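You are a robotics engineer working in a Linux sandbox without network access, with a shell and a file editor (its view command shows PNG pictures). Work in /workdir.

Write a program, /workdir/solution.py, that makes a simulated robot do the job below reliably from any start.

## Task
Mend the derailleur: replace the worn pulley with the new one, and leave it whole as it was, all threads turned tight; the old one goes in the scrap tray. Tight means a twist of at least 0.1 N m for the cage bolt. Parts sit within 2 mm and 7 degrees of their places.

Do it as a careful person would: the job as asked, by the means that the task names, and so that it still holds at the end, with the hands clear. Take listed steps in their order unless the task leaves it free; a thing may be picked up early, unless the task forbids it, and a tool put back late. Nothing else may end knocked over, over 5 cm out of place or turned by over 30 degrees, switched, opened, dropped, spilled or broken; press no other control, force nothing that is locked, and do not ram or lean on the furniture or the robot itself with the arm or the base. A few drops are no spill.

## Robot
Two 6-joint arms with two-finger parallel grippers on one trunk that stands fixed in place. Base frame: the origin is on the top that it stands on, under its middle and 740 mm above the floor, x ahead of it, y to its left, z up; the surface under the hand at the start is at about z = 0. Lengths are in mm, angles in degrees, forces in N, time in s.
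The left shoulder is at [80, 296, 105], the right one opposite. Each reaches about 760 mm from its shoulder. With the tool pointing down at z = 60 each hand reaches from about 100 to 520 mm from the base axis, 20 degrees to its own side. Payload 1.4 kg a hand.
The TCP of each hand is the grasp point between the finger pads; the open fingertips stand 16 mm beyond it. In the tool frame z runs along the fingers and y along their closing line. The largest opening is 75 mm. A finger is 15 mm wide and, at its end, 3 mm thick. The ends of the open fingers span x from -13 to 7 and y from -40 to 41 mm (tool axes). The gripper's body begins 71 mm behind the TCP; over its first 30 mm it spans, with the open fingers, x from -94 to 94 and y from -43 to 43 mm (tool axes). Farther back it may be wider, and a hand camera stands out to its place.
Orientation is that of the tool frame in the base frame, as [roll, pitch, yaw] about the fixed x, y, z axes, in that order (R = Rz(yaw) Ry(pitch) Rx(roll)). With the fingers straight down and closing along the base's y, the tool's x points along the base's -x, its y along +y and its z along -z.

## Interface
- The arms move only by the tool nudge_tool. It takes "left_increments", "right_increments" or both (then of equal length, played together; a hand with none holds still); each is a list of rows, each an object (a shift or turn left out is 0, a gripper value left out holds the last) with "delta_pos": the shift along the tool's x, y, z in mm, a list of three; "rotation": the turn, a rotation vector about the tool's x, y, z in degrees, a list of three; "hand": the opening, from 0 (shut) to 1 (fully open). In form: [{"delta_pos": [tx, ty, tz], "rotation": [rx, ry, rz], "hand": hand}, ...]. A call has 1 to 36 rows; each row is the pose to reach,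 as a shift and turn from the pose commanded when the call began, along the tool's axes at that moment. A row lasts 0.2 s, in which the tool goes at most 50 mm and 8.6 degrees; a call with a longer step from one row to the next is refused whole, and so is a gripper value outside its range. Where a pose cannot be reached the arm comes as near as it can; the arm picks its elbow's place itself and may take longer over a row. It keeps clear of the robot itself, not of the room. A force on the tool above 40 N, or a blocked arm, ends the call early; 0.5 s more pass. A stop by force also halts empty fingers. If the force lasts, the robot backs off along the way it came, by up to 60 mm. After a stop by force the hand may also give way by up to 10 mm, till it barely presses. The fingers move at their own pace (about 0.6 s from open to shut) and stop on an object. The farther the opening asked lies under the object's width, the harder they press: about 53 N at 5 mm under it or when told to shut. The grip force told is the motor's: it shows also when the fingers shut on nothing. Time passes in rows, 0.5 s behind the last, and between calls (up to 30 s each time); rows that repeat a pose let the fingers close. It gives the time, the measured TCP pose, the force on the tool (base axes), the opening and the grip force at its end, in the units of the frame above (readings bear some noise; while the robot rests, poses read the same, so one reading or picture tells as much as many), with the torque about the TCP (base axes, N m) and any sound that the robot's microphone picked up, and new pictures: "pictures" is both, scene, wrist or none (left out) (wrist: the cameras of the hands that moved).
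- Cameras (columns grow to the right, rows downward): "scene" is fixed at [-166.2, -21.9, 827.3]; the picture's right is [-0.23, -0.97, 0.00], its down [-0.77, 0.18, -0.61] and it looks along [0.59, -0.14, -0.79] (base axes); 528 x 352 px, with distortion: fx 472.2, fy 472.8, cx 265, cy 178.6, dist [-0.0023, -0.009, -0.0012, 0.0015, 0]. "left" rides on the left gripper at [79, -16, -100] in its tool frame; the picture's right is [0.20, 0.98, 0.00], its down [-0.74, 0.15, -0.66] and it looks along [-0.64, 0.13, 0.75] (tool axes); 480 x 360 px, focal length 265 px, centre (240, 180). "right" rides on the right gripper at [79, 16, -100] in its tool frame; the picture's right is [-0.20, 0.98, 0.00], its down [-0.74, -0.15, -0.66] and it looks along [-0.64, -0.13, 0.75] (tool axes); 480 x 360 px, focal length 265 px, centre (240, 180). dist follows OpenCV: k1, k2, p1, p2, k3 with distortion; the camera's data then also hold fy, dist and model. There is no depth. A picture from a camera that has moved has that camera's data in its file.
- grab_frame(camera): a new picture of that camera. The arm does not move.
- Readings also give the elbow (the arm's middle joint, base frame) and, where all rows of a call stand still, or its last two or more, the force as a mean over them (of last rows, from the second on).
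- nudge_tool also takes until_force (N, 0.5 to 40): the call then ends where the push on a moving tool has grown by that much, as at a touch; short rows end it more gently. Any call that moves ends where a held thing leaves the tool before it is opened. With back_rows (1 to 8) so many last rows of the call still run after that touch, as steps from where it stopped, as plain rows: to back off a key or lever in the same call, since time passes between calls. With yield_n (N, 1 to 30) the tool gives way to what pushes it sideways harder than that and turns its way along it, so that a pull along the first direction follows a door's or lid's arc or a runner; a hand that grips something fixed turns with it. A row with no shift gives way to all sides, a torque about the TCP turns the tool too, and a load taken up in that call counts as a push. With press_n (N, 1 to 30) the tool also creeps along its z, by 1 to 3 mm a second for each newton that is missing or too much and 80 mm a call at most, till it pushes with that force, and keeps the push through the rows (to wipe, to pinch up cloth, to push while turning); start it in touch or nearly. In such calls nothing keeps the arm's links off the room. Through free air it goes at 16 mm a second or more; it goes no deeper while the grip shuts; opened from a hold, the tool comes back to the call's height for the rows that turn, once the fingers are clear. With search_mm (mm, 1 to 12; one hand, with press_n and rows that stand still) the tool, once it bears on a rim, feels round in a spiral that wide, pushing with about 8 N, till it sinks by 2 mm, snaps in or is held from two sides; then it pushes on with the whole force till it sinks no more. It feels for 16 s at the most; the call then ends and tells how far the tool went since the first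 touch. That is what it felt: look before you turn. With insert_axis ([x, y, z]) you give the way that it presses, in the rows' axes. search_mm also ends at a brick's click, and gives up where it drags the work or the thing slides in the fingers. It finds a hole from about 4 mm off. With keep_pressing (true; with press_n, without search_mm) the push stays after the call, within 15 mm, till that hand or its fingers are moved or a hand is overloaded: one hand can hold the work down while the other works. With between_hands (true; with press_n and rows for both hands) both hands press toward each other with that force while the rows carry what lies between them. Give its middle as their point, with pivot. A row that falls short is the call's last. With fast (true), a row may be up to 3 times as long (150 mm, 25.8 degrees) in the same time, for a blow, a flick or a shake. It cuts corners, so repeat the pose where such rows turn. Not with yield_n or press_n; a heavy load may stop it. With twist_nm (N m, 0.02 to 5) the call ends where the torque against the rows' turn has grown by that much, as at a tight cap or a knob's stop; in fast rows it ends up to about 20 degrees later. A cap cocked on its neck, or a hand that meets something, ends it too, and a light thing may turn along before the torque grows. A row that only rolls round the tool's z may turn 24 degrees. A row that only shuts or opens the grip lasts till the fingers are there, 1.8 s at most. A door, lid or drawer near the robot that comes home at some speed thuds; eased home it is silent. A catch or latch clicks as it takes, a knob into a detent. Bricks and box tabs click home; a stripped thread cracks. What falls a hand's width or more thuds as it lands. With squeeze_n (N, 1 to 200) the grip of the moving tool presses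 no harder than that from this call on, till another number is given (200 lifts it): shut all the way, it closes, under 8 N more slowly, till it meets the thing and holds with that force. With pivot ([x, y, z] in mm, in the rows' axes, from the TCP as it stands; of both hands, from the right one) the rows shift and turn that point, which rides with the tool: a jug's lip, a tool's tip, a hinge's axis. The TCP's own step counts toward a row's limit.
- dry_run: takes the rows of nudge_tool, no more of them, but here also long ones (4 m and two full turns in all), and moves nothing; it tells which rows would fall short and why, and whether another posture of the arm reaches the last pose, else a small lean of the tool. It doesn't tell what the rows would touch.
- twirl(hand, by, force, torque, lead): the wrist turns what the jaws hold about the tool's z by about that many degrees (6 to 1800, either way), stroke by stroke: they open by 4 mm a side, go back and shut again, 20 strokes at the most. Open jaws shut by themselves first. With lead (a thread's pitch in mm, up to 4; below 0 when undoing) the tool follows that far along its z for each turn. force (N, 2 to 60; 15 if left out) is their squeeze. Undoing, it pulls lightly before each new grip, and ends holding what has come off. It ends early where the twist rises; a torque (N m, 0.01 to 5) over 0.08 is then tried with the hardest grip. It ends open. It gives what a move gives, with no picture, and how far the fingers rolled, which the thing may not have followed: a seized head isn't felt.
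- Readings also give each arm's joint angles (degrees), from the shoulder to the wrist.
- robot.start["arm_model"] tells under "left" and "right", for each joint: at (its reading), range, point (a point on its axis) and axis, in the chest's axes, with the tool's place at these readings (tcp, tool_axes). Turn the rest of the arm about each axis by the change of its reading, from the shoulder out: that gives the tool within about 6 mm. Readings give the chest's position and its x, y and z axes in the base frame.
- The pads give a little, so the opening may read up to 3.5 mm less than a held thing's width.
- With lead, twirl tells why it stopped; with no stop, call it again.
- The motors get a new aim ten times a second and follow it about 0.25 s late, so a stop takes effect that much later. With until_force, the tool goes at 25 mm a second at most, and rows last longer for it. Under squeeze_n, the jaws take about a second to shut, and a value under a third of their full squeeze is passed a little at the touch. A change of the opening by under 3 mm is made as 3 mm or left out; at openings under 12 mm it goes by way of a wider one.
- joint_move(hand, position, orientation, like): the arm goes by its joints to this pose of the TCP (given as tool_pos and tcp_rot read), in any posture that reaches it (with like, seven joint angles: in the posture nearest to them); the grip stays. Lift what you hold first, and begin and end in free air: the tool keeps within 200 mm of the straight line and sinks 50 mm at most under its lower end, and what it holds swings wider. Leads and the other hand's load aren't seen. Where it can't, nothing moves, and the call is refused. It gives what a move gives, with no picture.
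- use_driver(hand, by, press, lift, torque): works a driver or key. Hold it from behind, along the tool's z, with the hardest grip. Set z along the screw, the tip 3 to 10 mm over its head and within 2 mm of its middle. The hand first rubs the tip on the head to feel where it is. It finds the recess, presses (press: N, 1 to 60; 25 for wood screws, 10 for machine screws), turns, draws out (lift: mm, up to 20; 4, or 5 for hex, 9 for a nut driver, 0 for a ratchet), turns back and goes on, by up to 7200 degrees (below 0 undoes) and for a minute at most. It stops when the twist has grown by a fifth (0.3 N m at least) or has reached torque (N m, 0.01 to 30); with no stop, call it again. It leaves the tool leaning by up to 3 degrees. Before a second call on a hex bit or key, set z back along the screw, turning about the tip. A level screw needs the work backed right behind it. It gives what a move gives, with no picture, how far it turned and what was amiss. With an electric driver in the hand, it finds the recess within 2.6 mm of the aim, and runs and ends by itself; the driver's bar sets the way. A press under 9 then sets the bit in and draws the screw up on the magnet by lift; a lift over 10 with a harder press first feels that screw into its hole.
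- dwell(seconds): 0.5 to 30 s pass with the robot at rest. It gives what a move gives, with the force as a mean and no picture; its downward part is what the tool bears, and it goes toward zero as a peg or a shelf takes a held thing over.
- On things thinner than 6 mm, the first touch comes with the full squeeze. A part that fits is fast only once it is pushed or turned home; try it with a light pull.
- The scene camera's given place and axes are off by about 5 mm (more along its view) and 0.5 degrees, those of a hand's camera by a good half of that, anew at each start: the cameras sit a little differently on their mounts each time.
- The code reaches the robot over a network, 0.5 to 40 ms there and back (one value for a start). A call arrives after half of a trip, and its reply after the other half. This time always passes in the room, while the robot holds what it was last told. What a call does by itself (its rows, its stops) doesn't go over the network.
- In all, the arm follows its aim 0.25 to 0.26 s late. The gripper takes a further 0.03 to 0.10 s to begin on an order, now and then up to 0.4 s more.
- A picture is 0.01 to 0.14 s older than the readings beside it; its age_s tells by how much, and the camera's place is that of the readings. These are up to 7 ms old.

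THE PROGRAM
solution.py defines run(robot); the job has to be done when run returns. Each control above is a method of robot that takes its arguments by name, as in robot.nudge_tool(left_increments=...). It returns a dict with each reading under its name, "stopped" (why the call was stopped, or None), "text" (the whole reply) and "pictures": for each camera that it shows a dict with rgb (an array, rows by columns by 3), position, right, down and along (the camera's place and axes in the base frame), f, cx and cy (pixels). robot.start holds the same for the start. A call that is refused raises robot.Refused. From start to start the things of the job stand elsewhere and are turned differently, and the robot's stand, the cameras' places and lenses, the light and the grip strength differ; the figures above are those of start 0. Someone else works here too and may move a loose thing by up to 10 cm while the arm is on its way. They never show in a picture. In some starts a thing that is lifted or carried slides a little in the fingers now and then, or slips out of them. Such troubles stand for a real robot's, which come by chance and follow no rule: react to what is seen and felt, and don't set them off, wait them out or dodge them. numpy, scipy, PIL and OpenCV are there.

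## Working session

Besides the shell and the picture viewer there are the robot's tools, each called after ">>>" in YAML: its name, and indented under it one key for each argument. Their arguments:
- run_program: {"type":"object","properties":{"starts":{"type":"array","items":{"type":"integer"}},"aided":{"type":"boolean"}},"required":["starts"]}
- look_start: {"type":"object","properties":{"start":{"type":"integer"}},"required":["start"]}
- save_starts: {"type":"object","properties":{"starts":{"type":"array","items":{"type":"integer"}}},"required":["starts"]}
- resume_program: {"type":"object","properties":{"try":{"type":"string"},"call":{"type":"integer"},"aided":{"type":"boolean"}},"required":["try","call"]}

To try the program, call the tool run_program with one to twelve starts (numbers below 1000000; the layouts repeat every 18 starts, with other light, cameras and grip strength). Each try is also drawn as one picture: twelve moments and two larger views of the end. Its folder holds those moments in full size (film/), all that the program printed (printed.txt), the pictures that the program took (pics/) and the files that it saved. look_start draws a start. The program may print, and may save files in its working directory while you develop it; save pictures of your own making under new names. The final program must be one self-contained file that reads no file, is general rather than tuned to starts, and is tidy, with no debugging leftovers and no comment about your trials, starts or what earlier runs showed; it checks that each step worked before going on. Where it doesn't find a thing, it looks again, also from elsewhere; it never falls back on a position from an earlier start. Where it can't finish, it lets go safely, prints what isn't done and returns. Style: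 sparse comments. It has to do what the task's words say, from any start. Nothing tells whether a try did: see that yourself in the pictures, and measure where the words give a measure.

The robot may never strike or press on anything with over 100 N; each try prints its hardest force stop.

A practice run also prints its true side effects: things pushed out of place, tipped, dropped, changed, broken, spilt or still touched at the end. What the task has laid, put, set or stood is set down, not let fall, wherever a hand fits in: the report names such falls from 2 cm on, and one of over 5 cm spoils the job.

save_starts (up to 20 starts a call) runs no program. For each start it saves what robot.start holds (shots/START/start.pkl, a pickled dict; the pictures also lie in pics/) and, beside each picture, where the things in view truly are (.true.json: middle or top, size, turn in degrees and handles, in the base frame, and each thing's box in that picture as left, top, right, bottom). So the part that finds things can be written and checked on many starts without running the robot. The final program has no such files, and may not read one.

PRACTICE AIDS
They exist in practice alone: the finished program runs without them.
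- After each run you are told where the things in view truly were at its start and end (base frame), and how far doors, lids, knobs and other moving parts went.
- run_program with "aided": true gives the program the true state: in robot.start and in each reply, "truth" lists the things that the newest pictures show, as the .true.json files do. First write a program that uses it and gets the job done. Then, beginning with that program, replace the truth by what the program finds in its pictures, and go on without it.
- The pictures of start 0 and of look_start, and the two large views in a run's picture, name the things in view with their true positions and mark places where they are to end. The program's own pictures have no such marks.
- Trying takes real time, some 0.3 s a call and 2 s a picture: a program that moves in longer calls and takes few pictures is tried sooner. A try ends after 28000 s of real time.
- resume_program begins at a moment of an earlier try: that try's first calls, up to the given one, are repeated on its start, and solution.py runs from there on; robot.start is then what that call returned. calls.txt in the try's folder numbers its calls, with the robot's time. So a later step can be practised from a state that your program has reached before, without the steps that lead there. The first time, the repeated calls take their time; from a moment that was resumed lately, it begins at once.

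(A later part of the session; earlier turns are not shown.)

View /workdir/tmp/leaf.png

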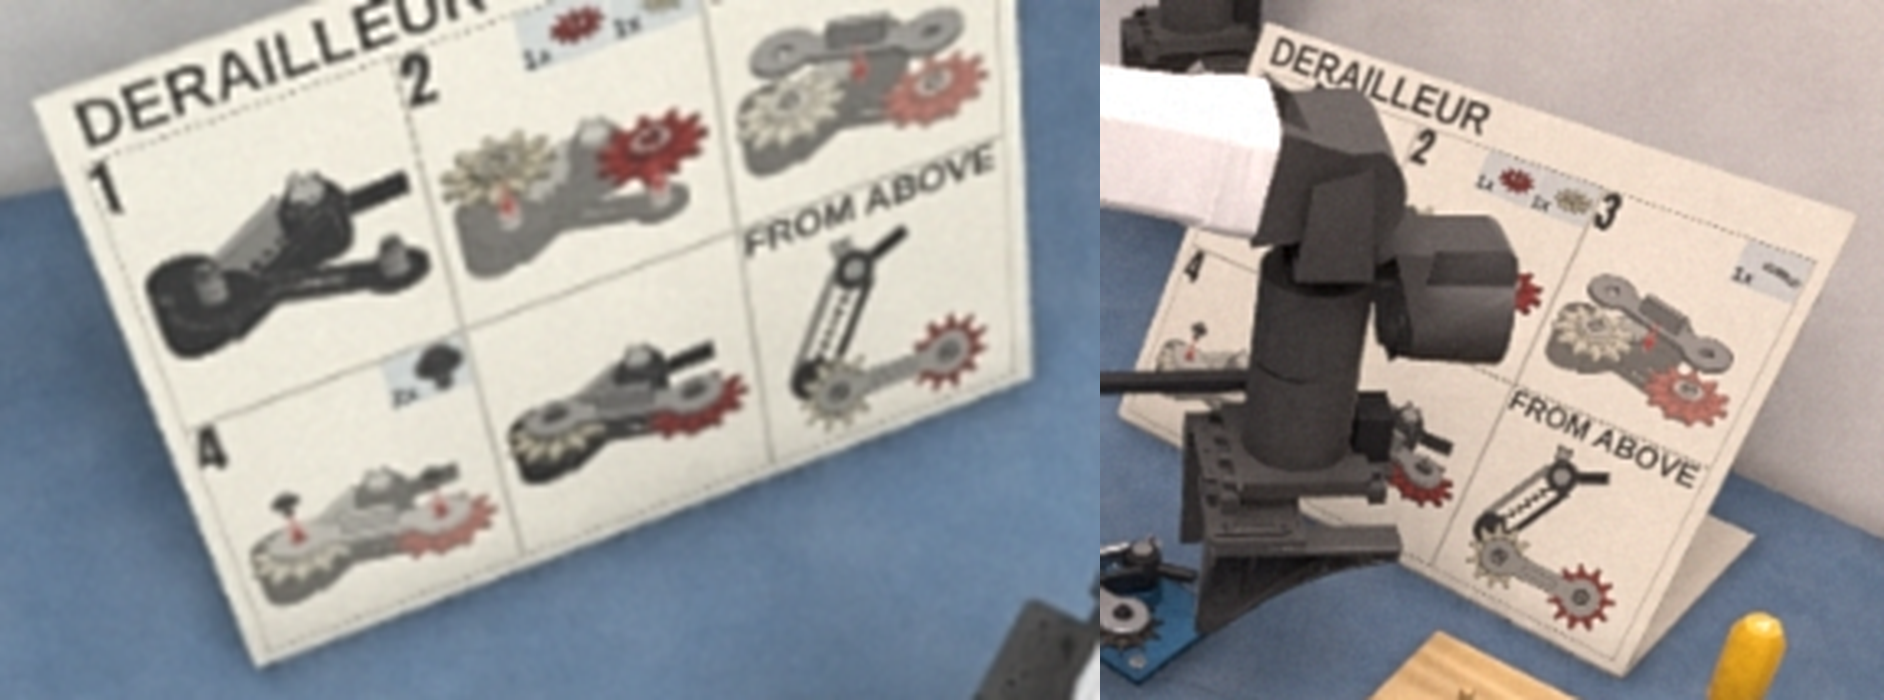

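View /workdir/tmp/right0.png

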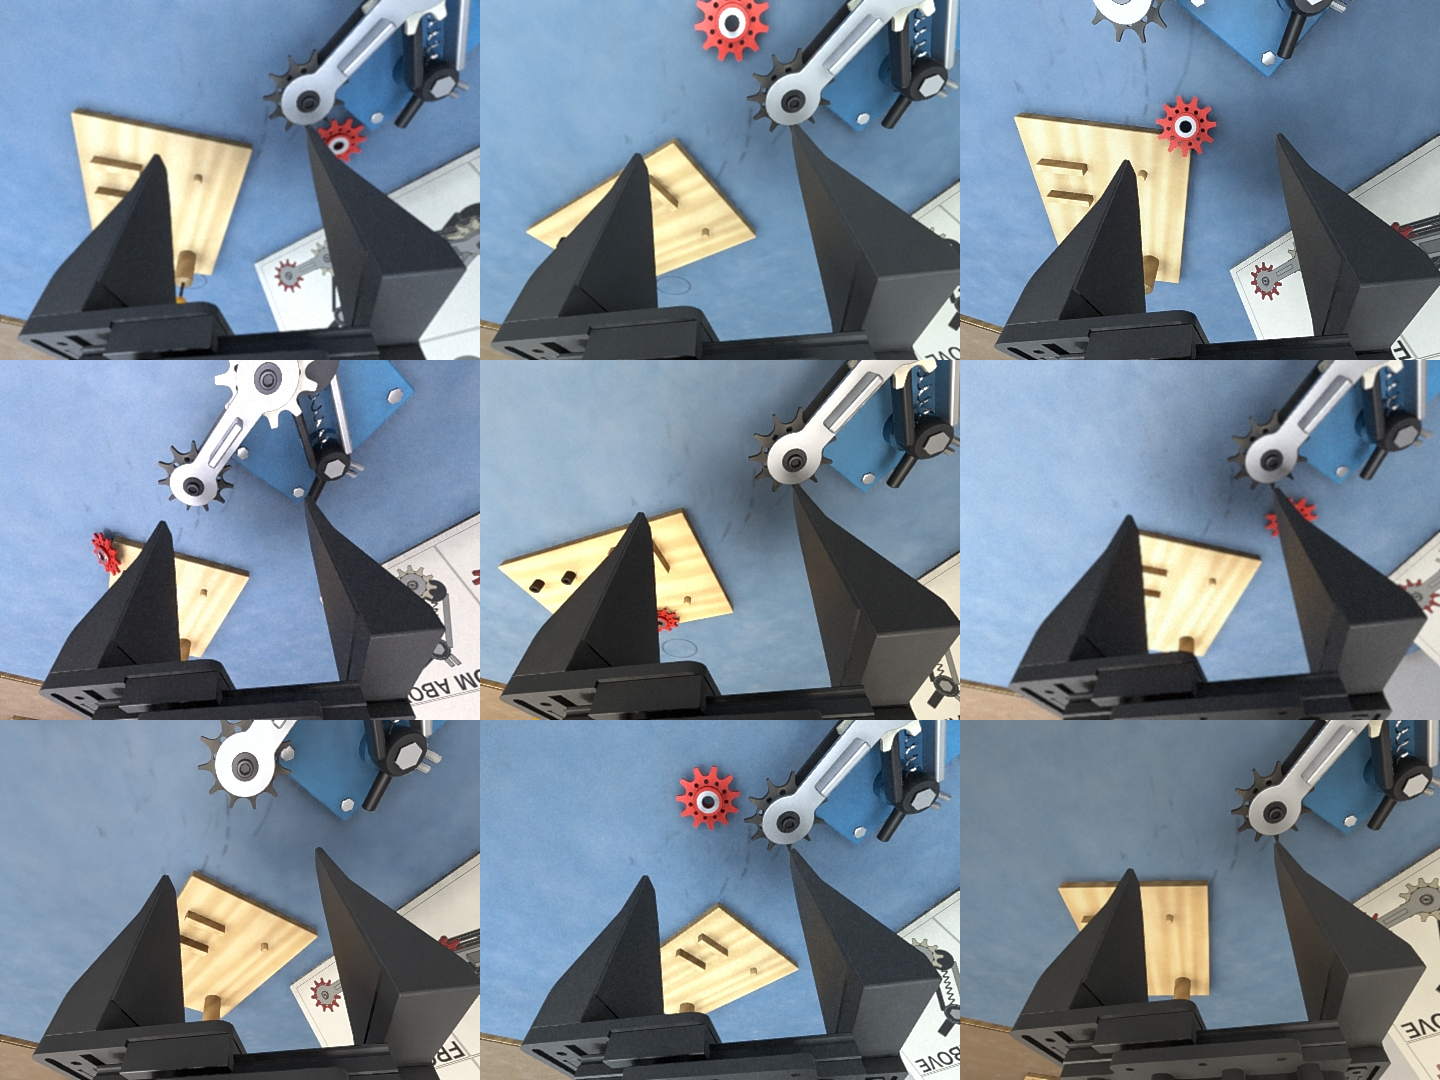

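```bash
cd /workdir; cat > solution.py <<'EOF'
import numpy as np, pickle
from scipy.spatial.transform import Rotation as Rot

def pose(r, s='right'):
    return np.array(r[s+'_tool_pos']), Rot.from_euler('xyz', r[s+'_tcp_rot'], degrees=True).as_matrix()

def down(yaw, tilt=0):
    return (Rot.from_euler('z', yaw, degrees=True) * Rot.from_euler('y', tilt, degrees=True)).as_matrix() @ np.diag([-1., 1, -1])

LOG = []
def run(robot):
    r = robot.start
    print(r.keys())
    def go(p, R, hand=None, pics=None):
        nonlocal r
        p0, R0 = pose(r)
        d = R0.T @ (np.array(p) - p0)
        w = Rot.from_matrix(R0.T @ R).as_rotvec(degrees=True)
        n = int(max(np.linalg.norm(d) / 25, np.linalg.norm(w) / 7)) + 1
        rows = [dict(delta_pos=list(d * k / n), rotation=list(w * k / n)) for k in range(1, n + 1)]
        if hand is not None:
            for x in rows: x['hand'] = hand
        rows += [rows[-1]] * 2
        kw = dict(pictures=pics) if pics else {}
        r = robot.nudge_tool(right_increments=rows, **kw)
        LOG.append(r)
        print('goal', p, 'got', r['right_tool_pos'], r['right_tcp_rot'], r['right_contact_force'], r['right_joint angles'], r['stopped'])
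    go([398, -297, 220], down(0), pics='both')
    print(r['text']); print(r.keys()); print(r['truth'])
    print(robot.dry_run(right_increments=[dict(delta_pos=[0, 0, -500])]))
    for yaw in (0, 45, -45, 90):
        go([366, -228, 140], down(yaw), pics='wrist')
    go([366, -228, 140], down(45, 0))
    go([366, -228, 112], down(45, 0), pics='wrist')
    go([392, -254, 105], down(45, 0), pics='wrist')
    go([392, -254, 105], down(45, 0), hand=0.3, pics='wrist')
    go([392, -254, 140], down(0, 0), hand=0.0, pics='wrist')
    go([392, -254, 140], down(0, 0), hand=1.0)
    go([392, -254, 140], down(0, 30), pics='wrist')
    go([450, -380, 160], down(-22, 0), pics='wrist')
    go([500, -430, 100], down(-22, 0), pics='wrist')
    go([500, -430, 200], down(-22, 0), pics='wrist')
    go([540, -400, 200], down(-22, 0), pics='both')
    pickle.dump(LOG, open('log.pkl', 'wb'))
EOF
```

```text
(no output)
```

>>> run_program:
  starts: [0]
  aided: true

```text
start 0: the program ran to its end; ended at 28 s after 17 calls; force stops 0; side effects: none; picture: runs/003_start0/film.png
truly, at the start (base frame, mm): guide pulley middle [341.0, -203.0, 67.0], turned -45.0 degrees; new pulley middle [472.0, -211.0, 5.0], turned -21.0 degrees; cage plate middle [366.0, -228.0, 80.0], turned -45.0 degrees; cage bolt middle [341.0, -202.0, 75.0], turned -45.0 degrees; cage bolt middle [392.0, -253.0, 75.0], turned -45.0 degrees; worn pulley middle [392.0, -254.0, 67.0], turned -45.0 degrees; scrap tray top [225.0, -30.0, 4.0], turned -45.0 degrees; derailleur parts board middle [539.0, -408.0, 26.0], turned -22.0 degrees; hex driver middle [619.0, -397.0, 84.0], turned -22.0 degrees; derailleur leaflet middle [624.0, -85.0, 133.0], turned -55.0 degrees; scrap tray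 middle [225.0, -30.0, 13.0], turned -45.0 degrees
truly, at the end (base frame, mm): guide pulley middle [341.0, -203.0, 67.0], turned -45.0 degrees; new pulley middle [472.0, -211.0, 5.0], turned -21.0 degrees; cage plate middle [366.0, -228.0, 80.0], turned -45.0 degrees; cage bolt middle [341.0, -202.0, 75.0], turned -45.0 degrees; cage bolt middle [392.0, -253.0, 75.0], turned -45.0 degrees; worn pulley middle [392.0, -254.0, 67.0], turned -45.0 degrees; scrap tray top [225.0, -30.0, 4.0], turned -45.0 degrees; derailleur parts board middle [539.0, -408.0, 26.0], turned -22.0 degrees; hex driver middle [619.0, -397.0, 84.0], turned -22.0 degrees; derailleur leaflet middle [624.0, -85.0, 133.0], turned -55.0 degrees; scrap tray middle [225.0, -30.0, 13.0], turned -45.0 degrees
, 'tilt': 0, 'foot_top_z': [0.0, 52.0]}, {'name': 'hex driver', 'centre': [619.0, -397.0, 84.0], 'size': [27.0, 23.0, 143.0], 'yaw': -22.0, 'tilt': 0, 'foot_top_z': [12.0, 155.0]}, {'name': 'derailleur leaflet', 'centre': [624.0, -85.0, 133.0], 'size': [420.0, 193.0, 265.0], 'yaw': -55.0, 'tilt': 0, 'foot_top_z': [0.0, 265.0]}, {'name': 'scrap tray', 'centre': [225.0, -30.0, 13.0], 'size': [150.0, 110.0, 25.0], 'yaw': -45.0, 'tilt': 0, 'foot_top_z': [0.0, 25.0]}], 'pictures': {}}
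goal [366, -228, 140] got [365.2, -228.4, 139.6] [179.7, -0.3, -179.8] [0.4, -0.9, 0.6] [11.5, 19.2, 0.0, 78.9, 82.2, 89.6, 11.3] None
goal [366, -228, 140] got [366.2, -228.6, 138.9] [-179.7, 0.1, -135.4] [0.7, 0.6, -0.6] [16.9, 17.8, 0.0, 80.8, 81.3, 90.3, -27.7] None
goal [366, -228, 140] got [366.7, -226.5, 139.0] [-179.6, 0.0, 135.7] [0.4, 0.7, 0.0] [7.3, 15.6, 0.0, 83.6, 81.1, 90.3, 51.7] None
goal [366, -228, 140] got [365.2, -228.8, 141.2] [-179.8, -0.1, -90.7] [-0.1, 0.2, 0.7] [20.7, 11.9, 0.0, 87.7, 80.2, 90.1, -68.6] None
goal [366, -228, 140] got [365.7, -227.4, 141.0] [-179.9, 0.2, -134.6] [0.4, -0.6, 0.1] [17.1, 17.7, 0.0, 80.4, 81.6, 90.0, -28.3] None
goal [366, -228, 112] got [366.4, -228.9, 114.3] [179.9, 0.1, -135.1] [0.6, -0.6, 1.1] [16.8, 17.7, 0.0, 86.5, 75.7, 89.9, -28.2] None
goal [392, -254, 105] got [389.4, -253.2, 104.2] [-180.0, 0.0, -135.2] [0.1, 0.1, 0.1] [12.2, 21.5, 0.0, 83.6, 74.9, 90.0, -32.6] None
goal [392, -254, 105] got [392.8, -253.8, 103.1] [-180.0, 0.0, -134.8] [-1.0, 0.3, 0.2] [12.0, 22.2, 0.0, 82.8, 74.9, 90.0, -33.2] None
goal [392, -254, 140] got [394.8, -254.7, 141.4] [180.0, 0.1, -179.8] [0.1, 0.2, 0.6] [6.9, 25.1, 0.0, 70.1, 84.7, 90.0, 6.6] None
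goal [392, -254, 140] got [391.8, -253.9, 138.3] [-180.0, -0.4, 179.7] [0.5, 0.3, -0.4] [7.0, 24.7, 0.0, 71.5, 84.2, 90.0, 7.3] None
goal [392, -254, 140] got [390.1, -254.0, 138.1] [-180.0, -3.3, 179.7] [-0.9, 1.1, -0.8] [6.8, 27.2, 0.0, 68.4, 87.7, 89.6, 7.0] None
goal [450, -380, 160] got [393.9, -263.8, 138.8] [-180.0, -3.0, 178.1] [-2.9, -1.1, -1.7] [5.1, 27.6, 0.0, 67.6, 87.7, 89.6, 7.0] None
goal [500, -430, 100] got [429.4, -317.2, 126.1] [179.9, -1.4, 171.3] [-0.8, 0.3, -0.8] [-3.4, 34.9, 0.0, 59.0, 87.5, 89.8, 5.3] None
goal [500, -430, 200] got [430.2, -320.5, 126.0] [179.9, -1.2, 170.8] [-0.8, -0.3, -0.7] [-3.9, 34.9, 0.0, 58.8, 87.5, 89.8, 5.3] None
goal [540, -400, 200] got [432.1, -322.5, 126.9] [179.9, -1.0, 170.7] [1.7, 0.6, 0.4] [-4.2, 35.3, 0.0, 57.9, 87.8, 89.8, 5.2] None
```

```bash
cd /workdir; ls runs/003_start0 runs/003_start0/pics; head -c 3000 runs/003_start0/printed.txt; echo; cat runs/003_start0/calls.txt | cut -c1-200; grep -o "{'stopped.\{0,700\}" runs/003_start0/printed.txt | head -3; python3 -c "
import pickle
L=pickle.load(open('runs/003_start0/log.pkl','rb'))
print(L[-4]['text'])
"
```

```text
runs/003_start0:
calls.txt
film
film.png
log.pkl
pics
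printed.txt
solution.py

runs/003_start0/pics:
000_left.json
000_left.png
000_right.json
000_right.png
000_scene.json
000_scene.png
001_right.json
001_right.png
001_scene.json
001_scene.png
003_right.json
003_right.png
004_right.json
004_right.png
005_right.json
005_right.png
007_right.json
007_right.png
010_right.json
010_right.png
011_right.json
011_right.png
012_right.json
012_right.png
013_right.json
013_right.png
016_right.json
016_right.png
017_right.json
017_right.png
018_right.json
018_right.png
019_right.json
019_right.png
020_right.json
020_right.png
020_scene.json
020_scene.png
dict_keys(['stopped', 'text', 'time_s', 'left_tool_pos', 'left_tcp_rot', 'left_contact_force', 'left_wrist_torque', 'left_width', 'left_finger_force', 'left_joint angles', 'left_elbow', 'right_tool_pos', 'right_tcp_rot', 'right_contact_force', 'right_wrist_torque', 'right_width', 'right_finger_force', 'right_joint angles', 'right_elbow', 'chest position', 'chest axes', 'truth', 'pictures', 'arm_model'])
goal [398, -297, 220] got [397.3, -297.3, 147.8] [179.9, -1.1, 179.9] [-1.4, -0.2, -0.9] [0.3, 26.5, 0.0, 66.7, 87.9, 89.9, 0.4] None
time_s: 1.0
left_tool_pos: [387.9, 221.2, 123.6]
left_tcp_rot: [179.9, -1.3, -179.9]
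left_contact_force: [0.1, -0.1, 0.4]
left_wrist_torque: [-0.03, -0.05, 0.03]
left_width: 74.9
left_finger_force: 0.0
left_joint angles: [11.9, 25.6, 0.0, 73.7, 82.0, 89.9, 12.0]
left_elbow: [191.1, 271.9, 343.2]
right_tool_pos: [397.3, -297.3, 147.8]
right_tcp_rot: [179.9, -1.1, 179.9]
right_contact_force: [-1.4, -0.2, -0.9]
right_wrist_torque: [0.02, -0.02, -0.01]
right_width: 74.9
right_finger_force: 0.1
right_joint angles: [0.3, 26.5, 0.0, 66.7, 87.9, 89.9, 0.4]
right_elbow: [197.9, -298.9, 340.9]
right hand out of reach, approached as far as the arm can: row 2 (row 2: joint 4 at its end (1 is at the shoulder); short by 23.0 mm and 0.0 degrees)
right joints allow a turn about the tool's z of: [120.0, -120.0]
chest position: [0.0, -0.1, 105.0]
chest axes: [[1.0, 0.0, 0.0], [0.0, 1.0, 0.0], [0.0, 0.0, 1.0]]
dict_keys(['stopped', 'text', 'time_s', 'left_tool_pos', 'left_tcp_rot', 'left_contact_force', 'left_wrist_torque', 'left_width', 'left_finger_force', 'left_joint angles', 'left_elbow', 'right_tool_pos', 'right_tcp_rot', 'right_contact_force', 'right_wrist_torque', 'right_width', 'right_finger_force', 'right_joint angles', 'right_elbow', 'right hand out of reach, approached as far as the arm can', "right joints allow a turn about the tool's z of", 'chest position', 'chest axes', 'truth', 'pictures'])
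[{'name': 'guide pulley', 'centre': [341.0, -203.0, 67.0], 'size': [49.0, 50.0, 11.0], 'yaw': -45.0, 'tilt': 0, 'foot_top_z': [62.0, 73.0]}, {'name': 'new pulley', 'centre': [472.0, -211.0, 5.0], 'size': [49.0, 50.0, 11.0], 'yaw': -21.0, 'tilt': 0, 'foot_top_z': [0.0, 11.0]}, {'name': 'cage plate', 'centre': [366.0, -228.0, 80.0], 'size': [103.0, 31.0, 14.0], 'yaw': -45.0, 'tilt': 0, 'foot_top_z': [73.0, 87.0]}, {'name': 'cage bolt', 'centre': [341.0, -202.0, 75.0], 'size': [14.0, 14.0, 13.0], 'yaw': -45.0, 'tilt': 0, 'foot_top_z': [68.0, 81.0]}, {'name': 'cage bolt', 'centre': [392.0, -253.0, 75.0], 'size': [14.0, 14.0, 13.0], 'yaw': -45.0, 'tilt': 0, 'foot_top_z': [68.0, 81.0]}, {'name': 'worn pulley', 'centre': [392.0, -254.0, 67.0], 'size': [49.0, 50.0, 11.0], 'yaw': -45.0, 'tilt': 0, 'foot_top_z': [62.0, 73.0]}, {'name': 'scrap tray', 'top': [225.0, -30.0, 4.0], 'size': [144.0, 104.0], 'yaw': -45.0}, {'name': 'derailleur parts board', 'centre': [539.0, -408.0, 26.0], 'size': [230.0, 160.0, 52.0], 'yaw': -22.0, 'tilt': 0, 'foot_
1 1.0 s nudge_tool
2 1.0 s dry_run
3 2.7 s nudge_tool
4 5.1 s nudge_tool
5 8.6 s nudge_tool
6 13.5 s nudge_tool
7 15.9 s nudge_tool
8 17.2 s nudge_tool
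9 18.5 s nudge_tool
10 19.7 s nudge_tool
11 22.0 s nudge_tool
12 23.2 s nudge_tool
13 24.1 s nudge_tool
14 24.8 s nudge_tool
15 26.2 s nudge_tool
16 26.9 s nudge_tool
17 27.6 s nudge_tool
{'stopped': None, 'text': 'right hand would fall short: row 1 (row 1: joint 4 at its end (1 is at the shoulder); short by 499.0 mm and 0.0 degrees; no clear posture reaches the last pose from here)', 'right hand would fall short': 'row 1 (row 1: joint 4 at its end (1 is at the shoulder); short by 499.0 mm and 0.0 degrees; no clear posture reaches the last pose from here)', 'truth': [{'name': 'guide pulley', 'centre': [341.0, -203.0, 67.0], 'size': [49.0, 50.0, 11.0], 'yaw': -45.0, 'tilt': 0, 'foot_top_z': [62.0, 73.0]}, {'name': 'new pulley', 'centre': [472.0, -211.0, 5.0], 'size': [49.0, 50.0, 11.0], 'yaw': -21.0, 'tilt': 0, 'foot_top_z': [0.0, 11.0]}, {'name': 'cage plate', 'centre': [366.0, -228.0
time_s: 24.8
left_tool_pos: [387.8, 221.2, 123.6]
left_tcp_rot: [179.9, -1.3, -179.9]
left_contact_force: [0.0, 0.4, 0.0]
left_wrist_torque: [0.0, 0.0, 0.02]
left_width: 74.9
left_finger_force: 0.1
left_joint angles: [11.9, 25.6, 0.0, 73.7, 82.0, 89.9, 12.0]
left_elbow: [191.1, 271.9, 343.2]
right_tool_pos: [393.9, -263.8, 138.8]
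right_tcp_rot: [-180.0, -3.0, 178.1]
right_contact_force: [-2.9, -1.1, -1.7]
right_wrist_torque: [0.0, 0.02, 0.02]
right_width: 74.6
right_finger_force: 0.1
right_joint angles: [5.1, 27.6, 0.0, 67.6, 87.7, 89.6, 7.0]
right_elbow: [201.9, -287.1, 339.0]
right hand out of reach, approached as far as the arm can: row 1 (row 1: joint 4 at its end (1 is at the shoulder); short by 12.0 mm and 2.0 degrees)
right joints allow a turn about the tool's z of: [110.0, -130.0]
chest position: [0.0, -0.1, 105.0]
chest axes: [[1.0, 0.0, 0.0], [0.0, 1.0, 0.0], [0.0, 0.0, 1.0]]
```

View /workdir/runs/003_start0/film.png

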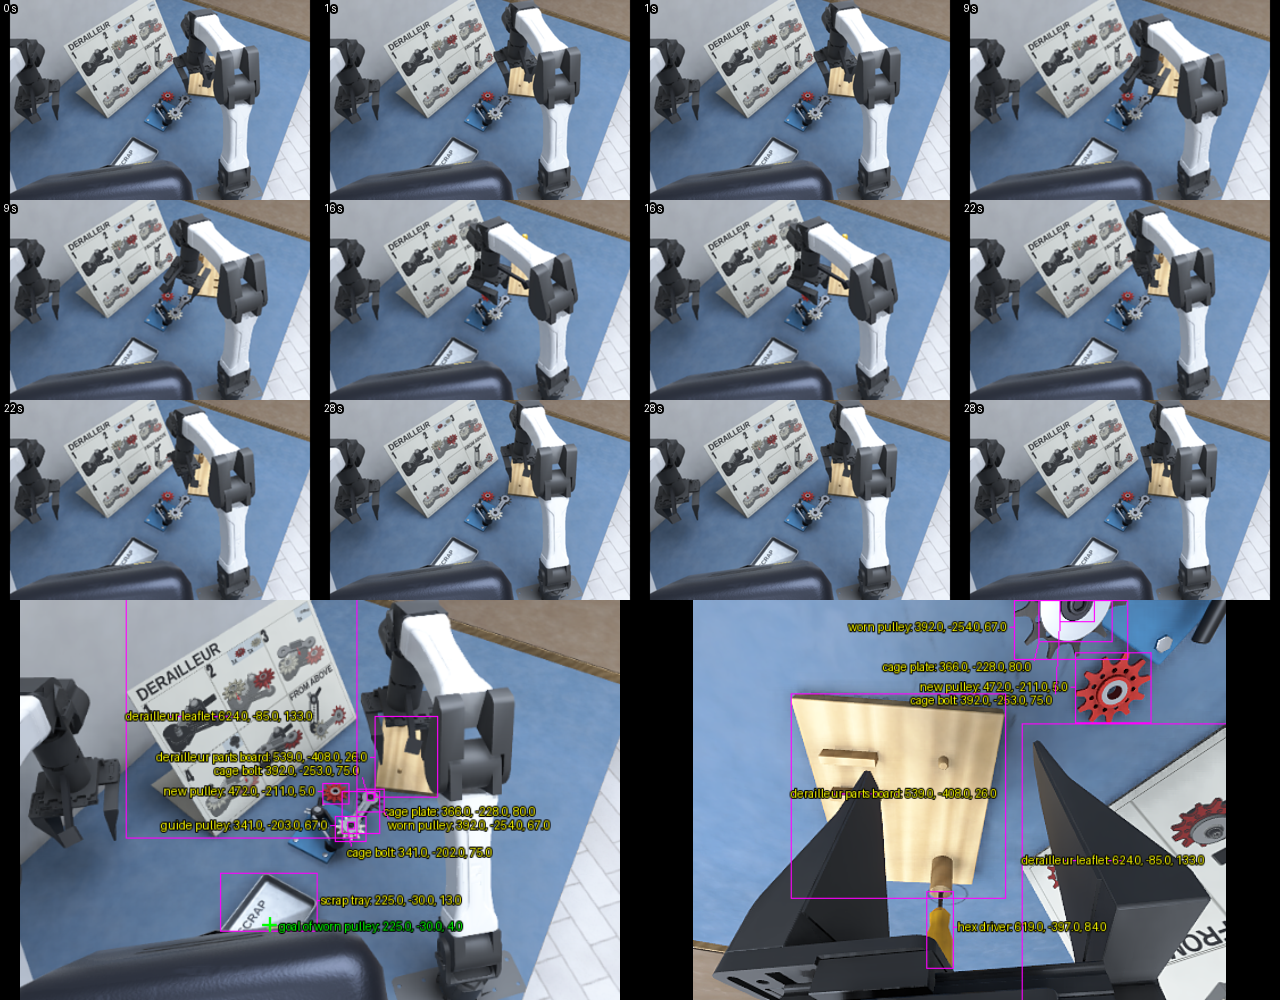

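```bash
cd /workdir; cat > mont.py <<'EOF'
import sys
from PIL import Image, ImageDraw
def mont(files, out, cols=3, scale=1.0, crop=None):
    ims=[]
    for f in files:
        im=Image.open(f).convert('RGB')
        if crop: im=im.crop(crop)
        im=im.resize((int(im.width*scale),int(im.height*scale)),Image.BICUBIC)
        ImageDraw.Draw(im).text((3,3),f.split('/')[-1],fill=(255,255,0))
        ims.append(im)
    W=max(i.width for i in ims);H=max(i.height for i in ims)
    cols=min(cols,len(ims))
    M=Image.new('RGB',(W*cols,H*((len(ims)+cols-1)//cols)))
    for k,im in enumerate(ims): M.paste(im,(k%cols*W,k//cols*H))
    M.save(out)
if __name__=='__main__':
    import argparse
    a=argparse.ArgumentParser();a.add_argument('files',nargs='+');a.add_argument('-o',default='tmp/m.png');a.add_argument('-c',type=int,default=3);a.add_argument('-s',type=float,default=1);a.add_argument('-b',default=None)
    a=a.parse_args()
    mont(a.files,a.o,a.c,a.s,tuple(map(int,a.b.split(','))) if a.b else None)
EOF
cd runs/003_start0/pics; python3 ../../../mont.py 003_right.png 004_right.png 005_right.png 007_right.png 010_right.png 011_right.png 012_right.png 013_right.png 016_right.png -o /workdir/tmp/m.png -s 1.2
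```

```text
(no output)
```

View /workdir/tmp/m.png

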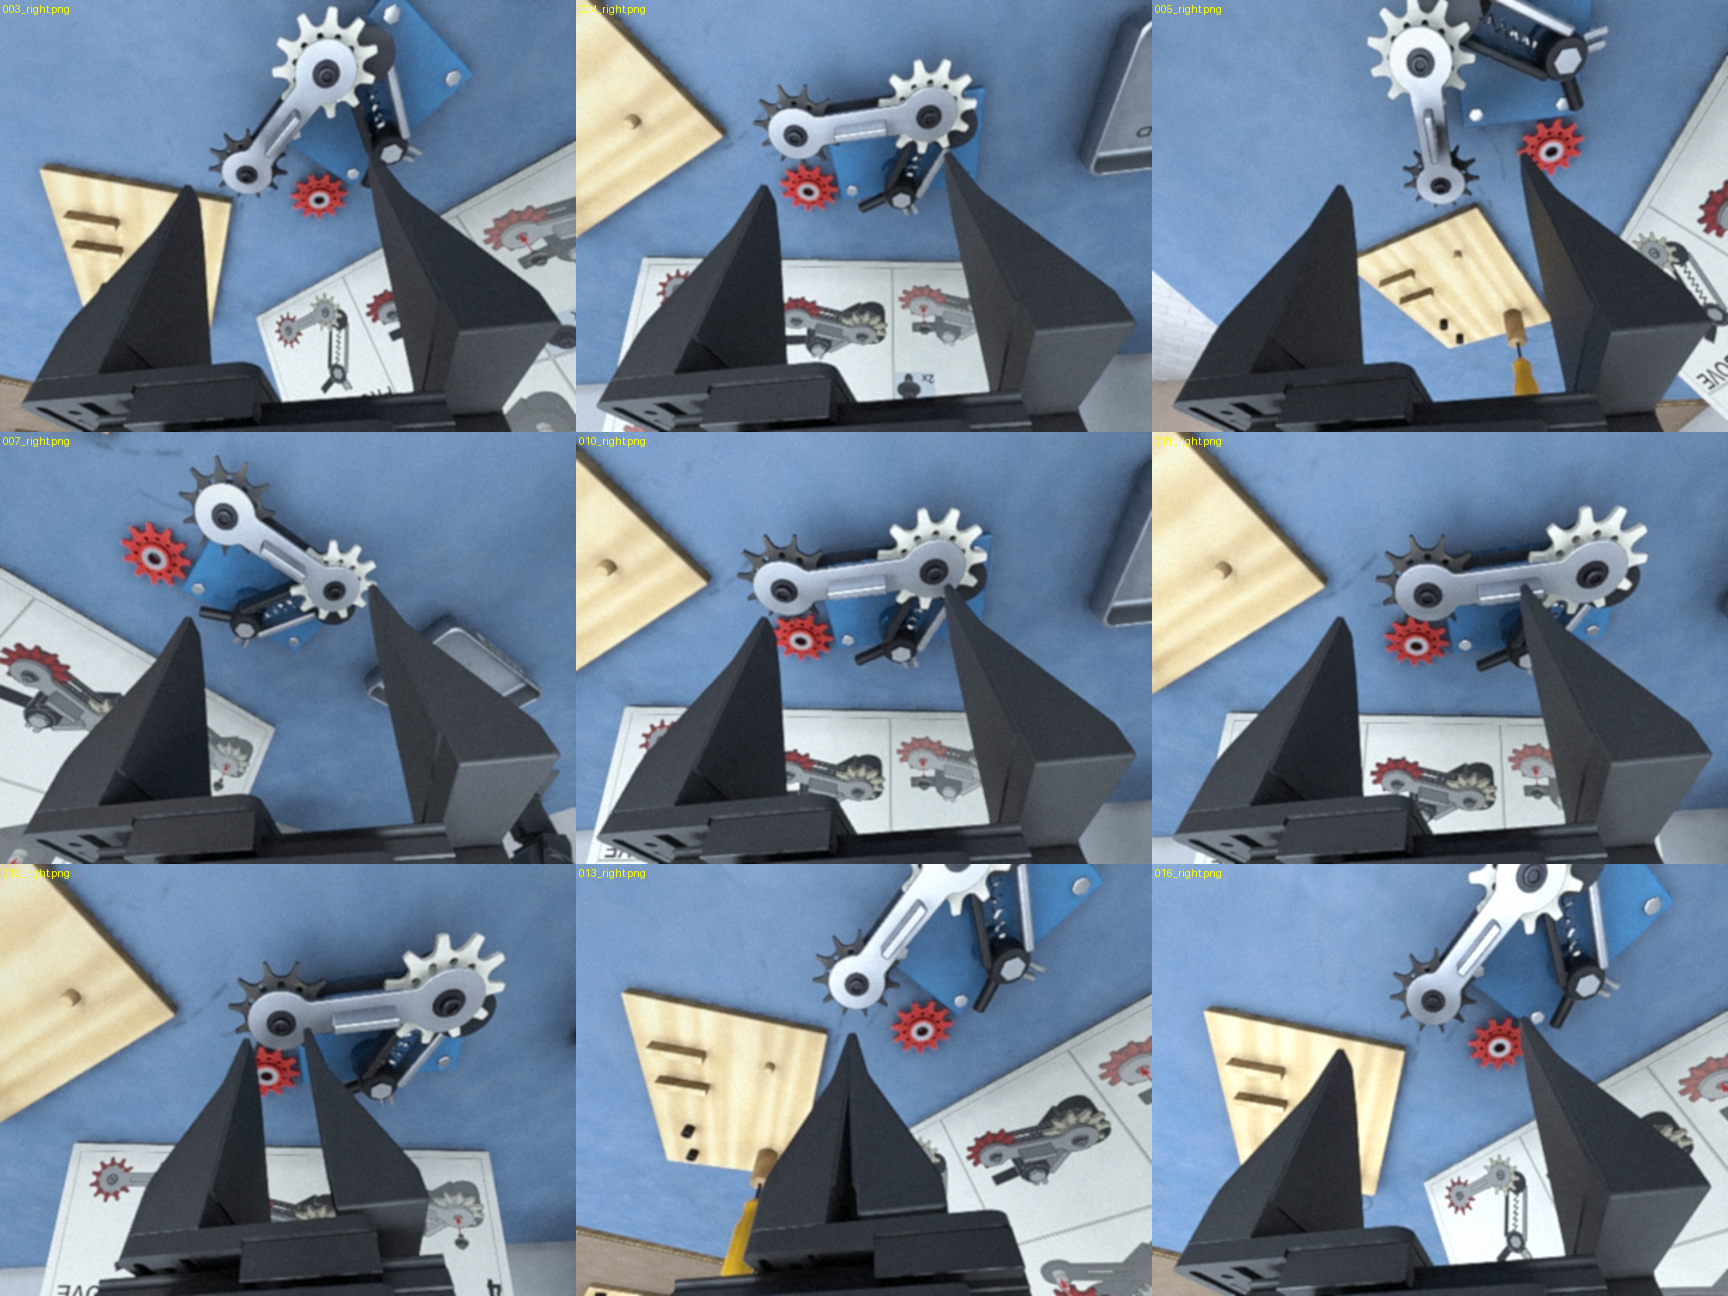

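```bash
cd /workdir/runs/003_start0/pics; python3 ../../../mont.py 012_right.png -o /workdir/tmp/m.png -s 6 -b 170,40,440,220
cd /workdir; python3 - <<'EOF'
import pickle,numpy as np
from scipy.spatial.transform import Rotation as Rot
d=pickle.load(open('shots/0/start.pkl','rb'))
m=d['arm_model']['right']
def fk(q):
    P=np.array(m['point']);A=np.array(m['axis']);p=np.array(m['tcp']);R=np.array(m['tool_axes']).T
    for i in range(6,-1,-1):
        if i==2: continue
        r=Rot.from_rotvec(A[i]/np.linalg.norm(A[i])*np.radians(q[i]-m['at'][i])).as_matrix()
        p=P[i]+r@(p-P[i]);R=r@R
    return p+[0,0,105],R
print(fk(m['at']), d['right_tcp_rot'])
for q2 in range(-20,100,10):
    out=[]
    for tilt in (0,5,10,20,30,45):
        p,R=fk([0,q2,0,92-q2-tilt,88,90,0]); out.append(f"{p[0]-60:5.0f},{p[2]:4.0f}")
    print(q2,' | '.join(out))
L=pickle.load(open('runs/003_start0/log.pkl','rb'))
for r in L:
    p,R=fk(r['right_joint angles']); R2=Rot.from_euler('xyz',r['right_tcp_rot'],degrees=True).as_matrix()
    print(np.round(p-r['right_tool_pos'],1), np.round(Rot.from_matrix(R@R2.T).as_rotvec(degrees=True),2), end=' ')
    if 'right' in r['pictures']:
        c=r['pictures']['right']; print(np.round(R2.T@(c['position']-r['right_tool_pos']),1), np.round(R2.T@c['along'],4),np.round(R2.T@c['right'],4))
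    else: print()
EOF
```

```text
(array([ 397.9, -297.2,  121.4]), array([[-0.9996,  0.0028, -0.0269],
       [ 0.0027,  1.    ,  0.0027],
       [ 0.027 ,  0.0026, -0.9996]])) [179.8, -1.5, 179.8]
-20   133, 164 |   148, 183 |   162, 202 |   185, 245 |   200, 291 |   207, 363
-10   177, 176 |   193, 195 |   207, 214 |   229, 257 |   244, 303 |   251, 375
0   223, 180 |   239, 199 |   253, 218 |   275, 261 |   290, 307 |   297, 379
10   269, 176 |   284, 195 |   298, 214 |   321, 257 |   336, 303 |   343, 375
20   313, 164 |   329, 183 |   343, 202 |   366, 245 |   380, 291 |   387, 363
30   355, 145 |   371, 163 |   385, 183 |   407, 226 |   422, 272 |   429, 344
40   393, 118 |   408, 137 |   422, 157 |   445, 199 |   460, 245 |   467, 317
50   425,  86 |   441, 104 |   455, 124 |   478, 167 |   492, 213 |   499, 285
60   452,  48 |   467,  67 |   481,  86 |   504, 129 |   519, 175 |   526, 247
70   471,   7 |   487,  25 |   501,  45 |   523,  87 |   538, 133 |   545, 205
80   483, -38 |   499, -20 |   513,   0 |   535,  43 |   550,  89 |   557, 161
90   487, -84 |   503, -65 |   517, -46 |   539,  -3 |   554,  43 |   561, 115
[-0.2 -0.3  0.4] [-0.   -0.01  0.  ] [  78.9   14.7 -100.5] [-0.6436 -0.1327  0.7538] [-2.021e-01  9.794e-01 -1.000e-04]
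[-0.   0.5 -0.3] [0.04 0.07 0.  ] [  78.6   14.9 -100.4] [-0.6435 -0.134   0.7535] [-0.2027  0.9792  0.0012]
[-0.2 -0.7 -0. ] [-0.11  0.09  0.  ] [  79.8   15.1 -100.4] [-0.6427 -0.1337  0.7543] [-0.2015  0.9795  0.002 ]
[ 0.4 -0.2  0.1] [-0.04 -0.03 -0.09] [  77.5   15.4 -100.5] [-0.6441 -0.1337  0.7533] [-2.030e-01  9.792e-01  3.000e-04]
[0.1 0.1 0.2] [ 0.08 -0.03  0.  ] [  80.3   16.4 -100.5] [-0.6429 -0.1325  0.7544] [-2.018e-01  9.794e-01 -1.000e-04]
[ 0.3 -0.3 -0. ] [ 0.02 -0.08  0.  ] 
[ 0.2  0.1 -0.1] [-0.01 -0.07  0.1 ] [  79.8   15.4 -100.5] [-0.6434 -0.1333  0.7537] [-0.2012  0.9796  0.0015]
[-0.1  0.2  0.3] [ 0.   -0.01  0.  ] [  79.6   15.2 -100.5] [-0.6432 -0.133   0.754 ] [-2.018e-01  9.795e-01  6.000e-04]
[0.4 0.  0.6] [ 0.02 -0.1   0.  ] [  79.6   15.3 -100.6] [-0.6429 -0.1333  0.7542] [-0.2017  0.9795  0.0011]
[ 0.3  0.4 -0.1] [ 0.02 -0.01  0.1 ] [  78.4   14.9 -100.5] [-0.6436 -0.1328  0.7537] [-2.019e-01  9.794e-01  1.000e-04]
[ 0.1  0.3 -0.2] [-0.05 -0.01  0.  ] 
[-0.3 -0.1  0.2] [-0.    0.02  0.09] [  78.7   14.5 -100.5] [-0.6433 -0.1324  0.7541] [-2.010e-01  9.796e-01  5.000e-04]
[0.2 0.2 0. ] [ 0.04 -0.08 -0.01] [  78.9   14.9 -100.3] [-0.6444 -0.1336  0.753 ] [-0.2031  0.9792 -0.    ]
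[ 0.1 -0.1 -0.4] [-0.03  0.01  0.  ] [  78.5   14.9 -100.7] [-0.6443 -0.1334  0.7531] [-2.018e-01  9.794e-01  9.000e-04]
[-0.2 -0.1  0.4] [-0.01  0.01  0.  ] [  78.6   14.9 -100.7] [-0.6433 -0.1333  0.754 ] [-2.022e-01  9.793e-01  7.000e-04]
[-0.2 -0.2  0.4] [ 0.01  0.01 -0.1 ] [  78.4   14.8 -100.6] [-0.6438 -0.1329  0.7534] [-2.027e-01  9.792e-01 -4.000e-04]
```

View /workdir/tmp/m.png

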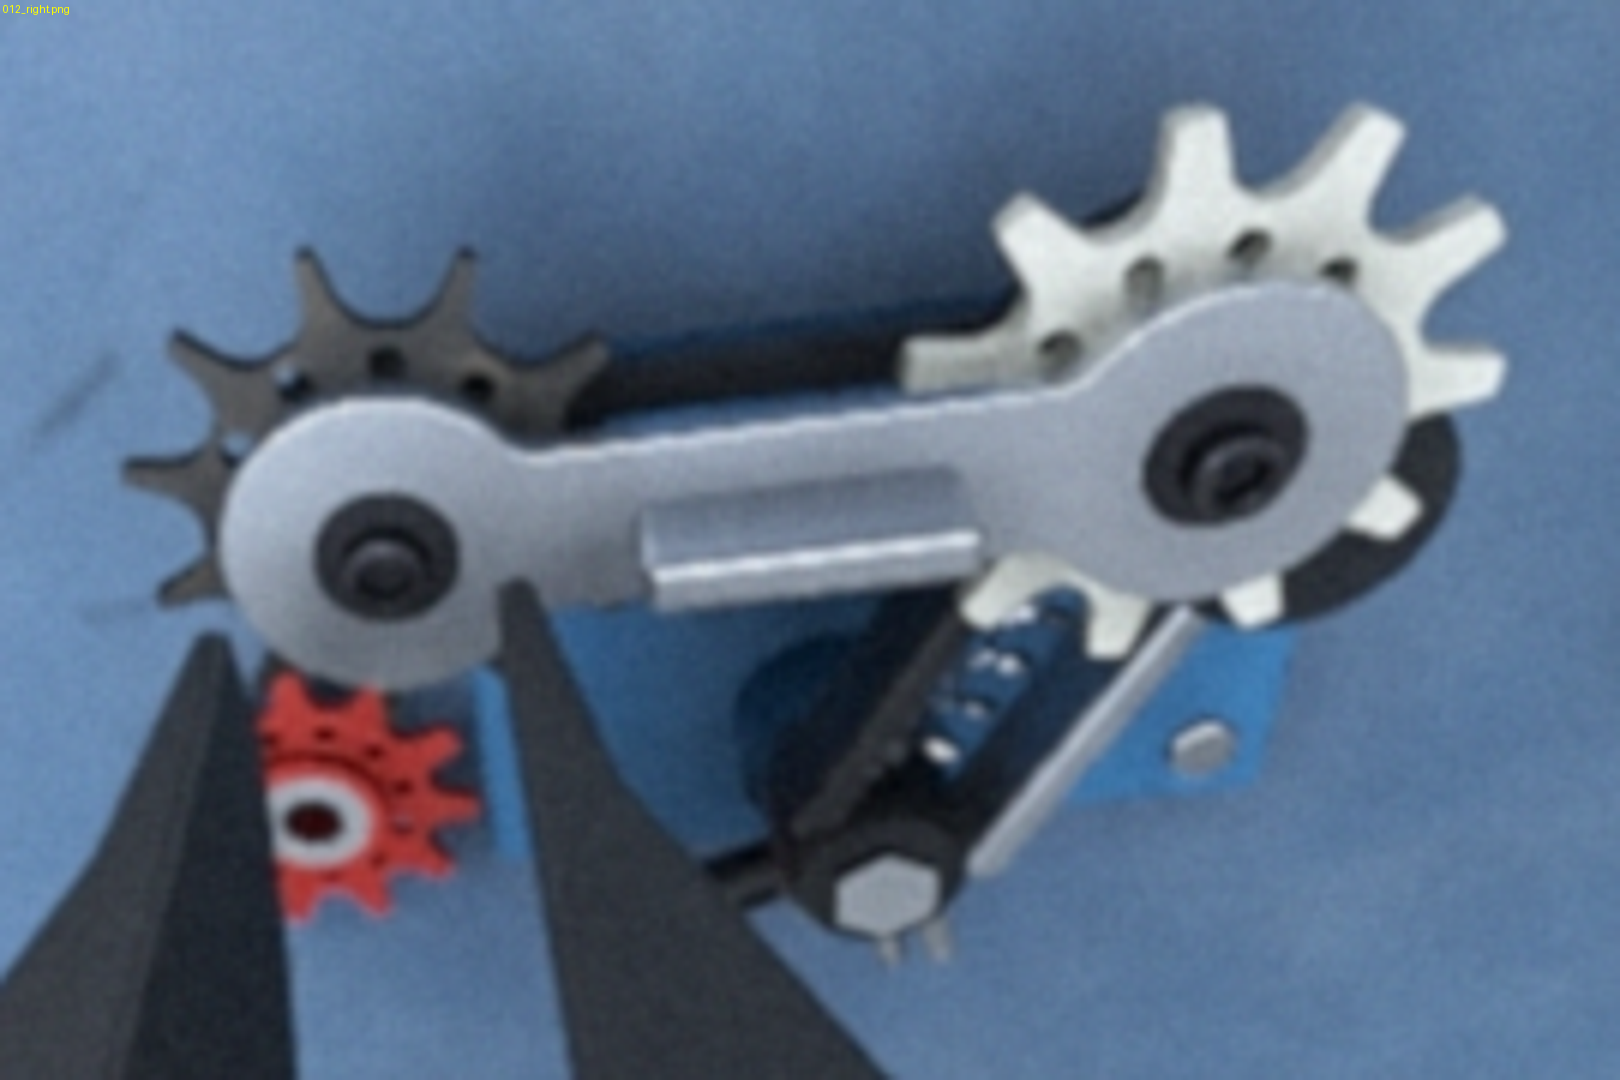

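```bash
cd /workdir; cat > solution.py <<'EOF'
import numpy as np, pickle
from scipy.spatial.transform import Rotation as Rot

def pose(r, s='right'):
    return np.array(r[s+'_tool_pos']), Rot.from_euler('xyz', r[s+'_tcp_rot'], degrees=True).as_matrix()

def down(yaw, tilt=0, roll=0):
    return (Rot.from_euler('x', roll, degrees=True) * Rot.from_euler('y', -tilt, degrees=True) * Rot.from_euler('z', yaw, degrees=True)).as_matrix() @ np.diag([-1., 1, -1])

LOG = []
def run(robot):
    r = robot.start
    LOG.append(r)
    T = {t['name']: np.array(t['centre']) for t in r['truth'] if 'centre' in t}
    c = T['cage plate'] * [1, 1, 0]
    cp, cR = pose(r)
    r = robot.joint_move(hand='right', position=list(cp), orientation=[180, 0, 180])
    print(r['text'])
    cR = down(0)
    def go(p, R, hand=None, pics=None, hold=2):
        nonlocal r, cp, cR
        d = cR.T @ (np.array(p) - cp)
        w = Rot.from_matrix(cR.T @ R).as_rotvec(degrees=True)
        n = int(max(np.linalg.norm(d) / 25, np.linalg.norm(w) / 7)) + 1
        rows = [dict(delta_pos=list(d * k / n), rotation=list(w * k / n)) for k in range(1, n + 1)]
        if hand is not None:
            for x in rows: x['hand'] = hand
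        rows += [rows[-1]] * hold
        kw = dict(pictures=pics) if pics else {}
        r = robot.nudge_tool(right_increments=rows, **kw)
        cp, cR = np.array(p, float), R
        r['cmd'] = (cp, cR)
        LOG.append(r)
        p1, R1 = pose(r)
        print(r['time_s'], np.round(cp, 1), 'err', np.round(p1 - cp, 1), np.round(Rot.from_matrix(R1 @ R.T).as_rotvec(degrees=True), 1), r['right_contact_force'], r['right_joint angles'], r['stopped'], [k for k in r if 'reach' in k])
    go(c + [0, 0, 125], down(0), hold=0)
    for k in range(3):
        r = robot.dwell(seconds=0.5); print('dwell', r['right_tool_pos'], r['right_tcp_rot'])
    for ax in range(3):
        for s in (1, 2, 3, 4, 5, 4, 3, 2, 1, 0):
            go(c + [0, 0, 125] + np.eye(3)[ax] * s * 0.7, down(0), hold=0)
    print('views')
    for h in (1.0, 0.75, 0.5, 0.25, 0.12, 0.0, 1.0):
        go(c + [-40, -120, 125], down(0), hand=h, pics='wrist', hold=4)
    rng = np.random.default_rng(1)
    for yaw in (-90, -60, -30, 0, 30, 60, 90, 115):
        for k in range(3):
            off = Rot.from_euler('z', yaw, degrees=True).apply([rng.uniform(-45, 10), rng.uniform(-35, 35), 0])
            go(c + off + [0, 0, rng.uniform(115, 140)], down(yaw, rng.uniform(0, 12), rng.uniform(-8, 8)), hand=0.12, pics='wrist')
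    pickle.dump(LOG, open('log.pkl', 'wb'))
EOF
```

```text
(no output)
```

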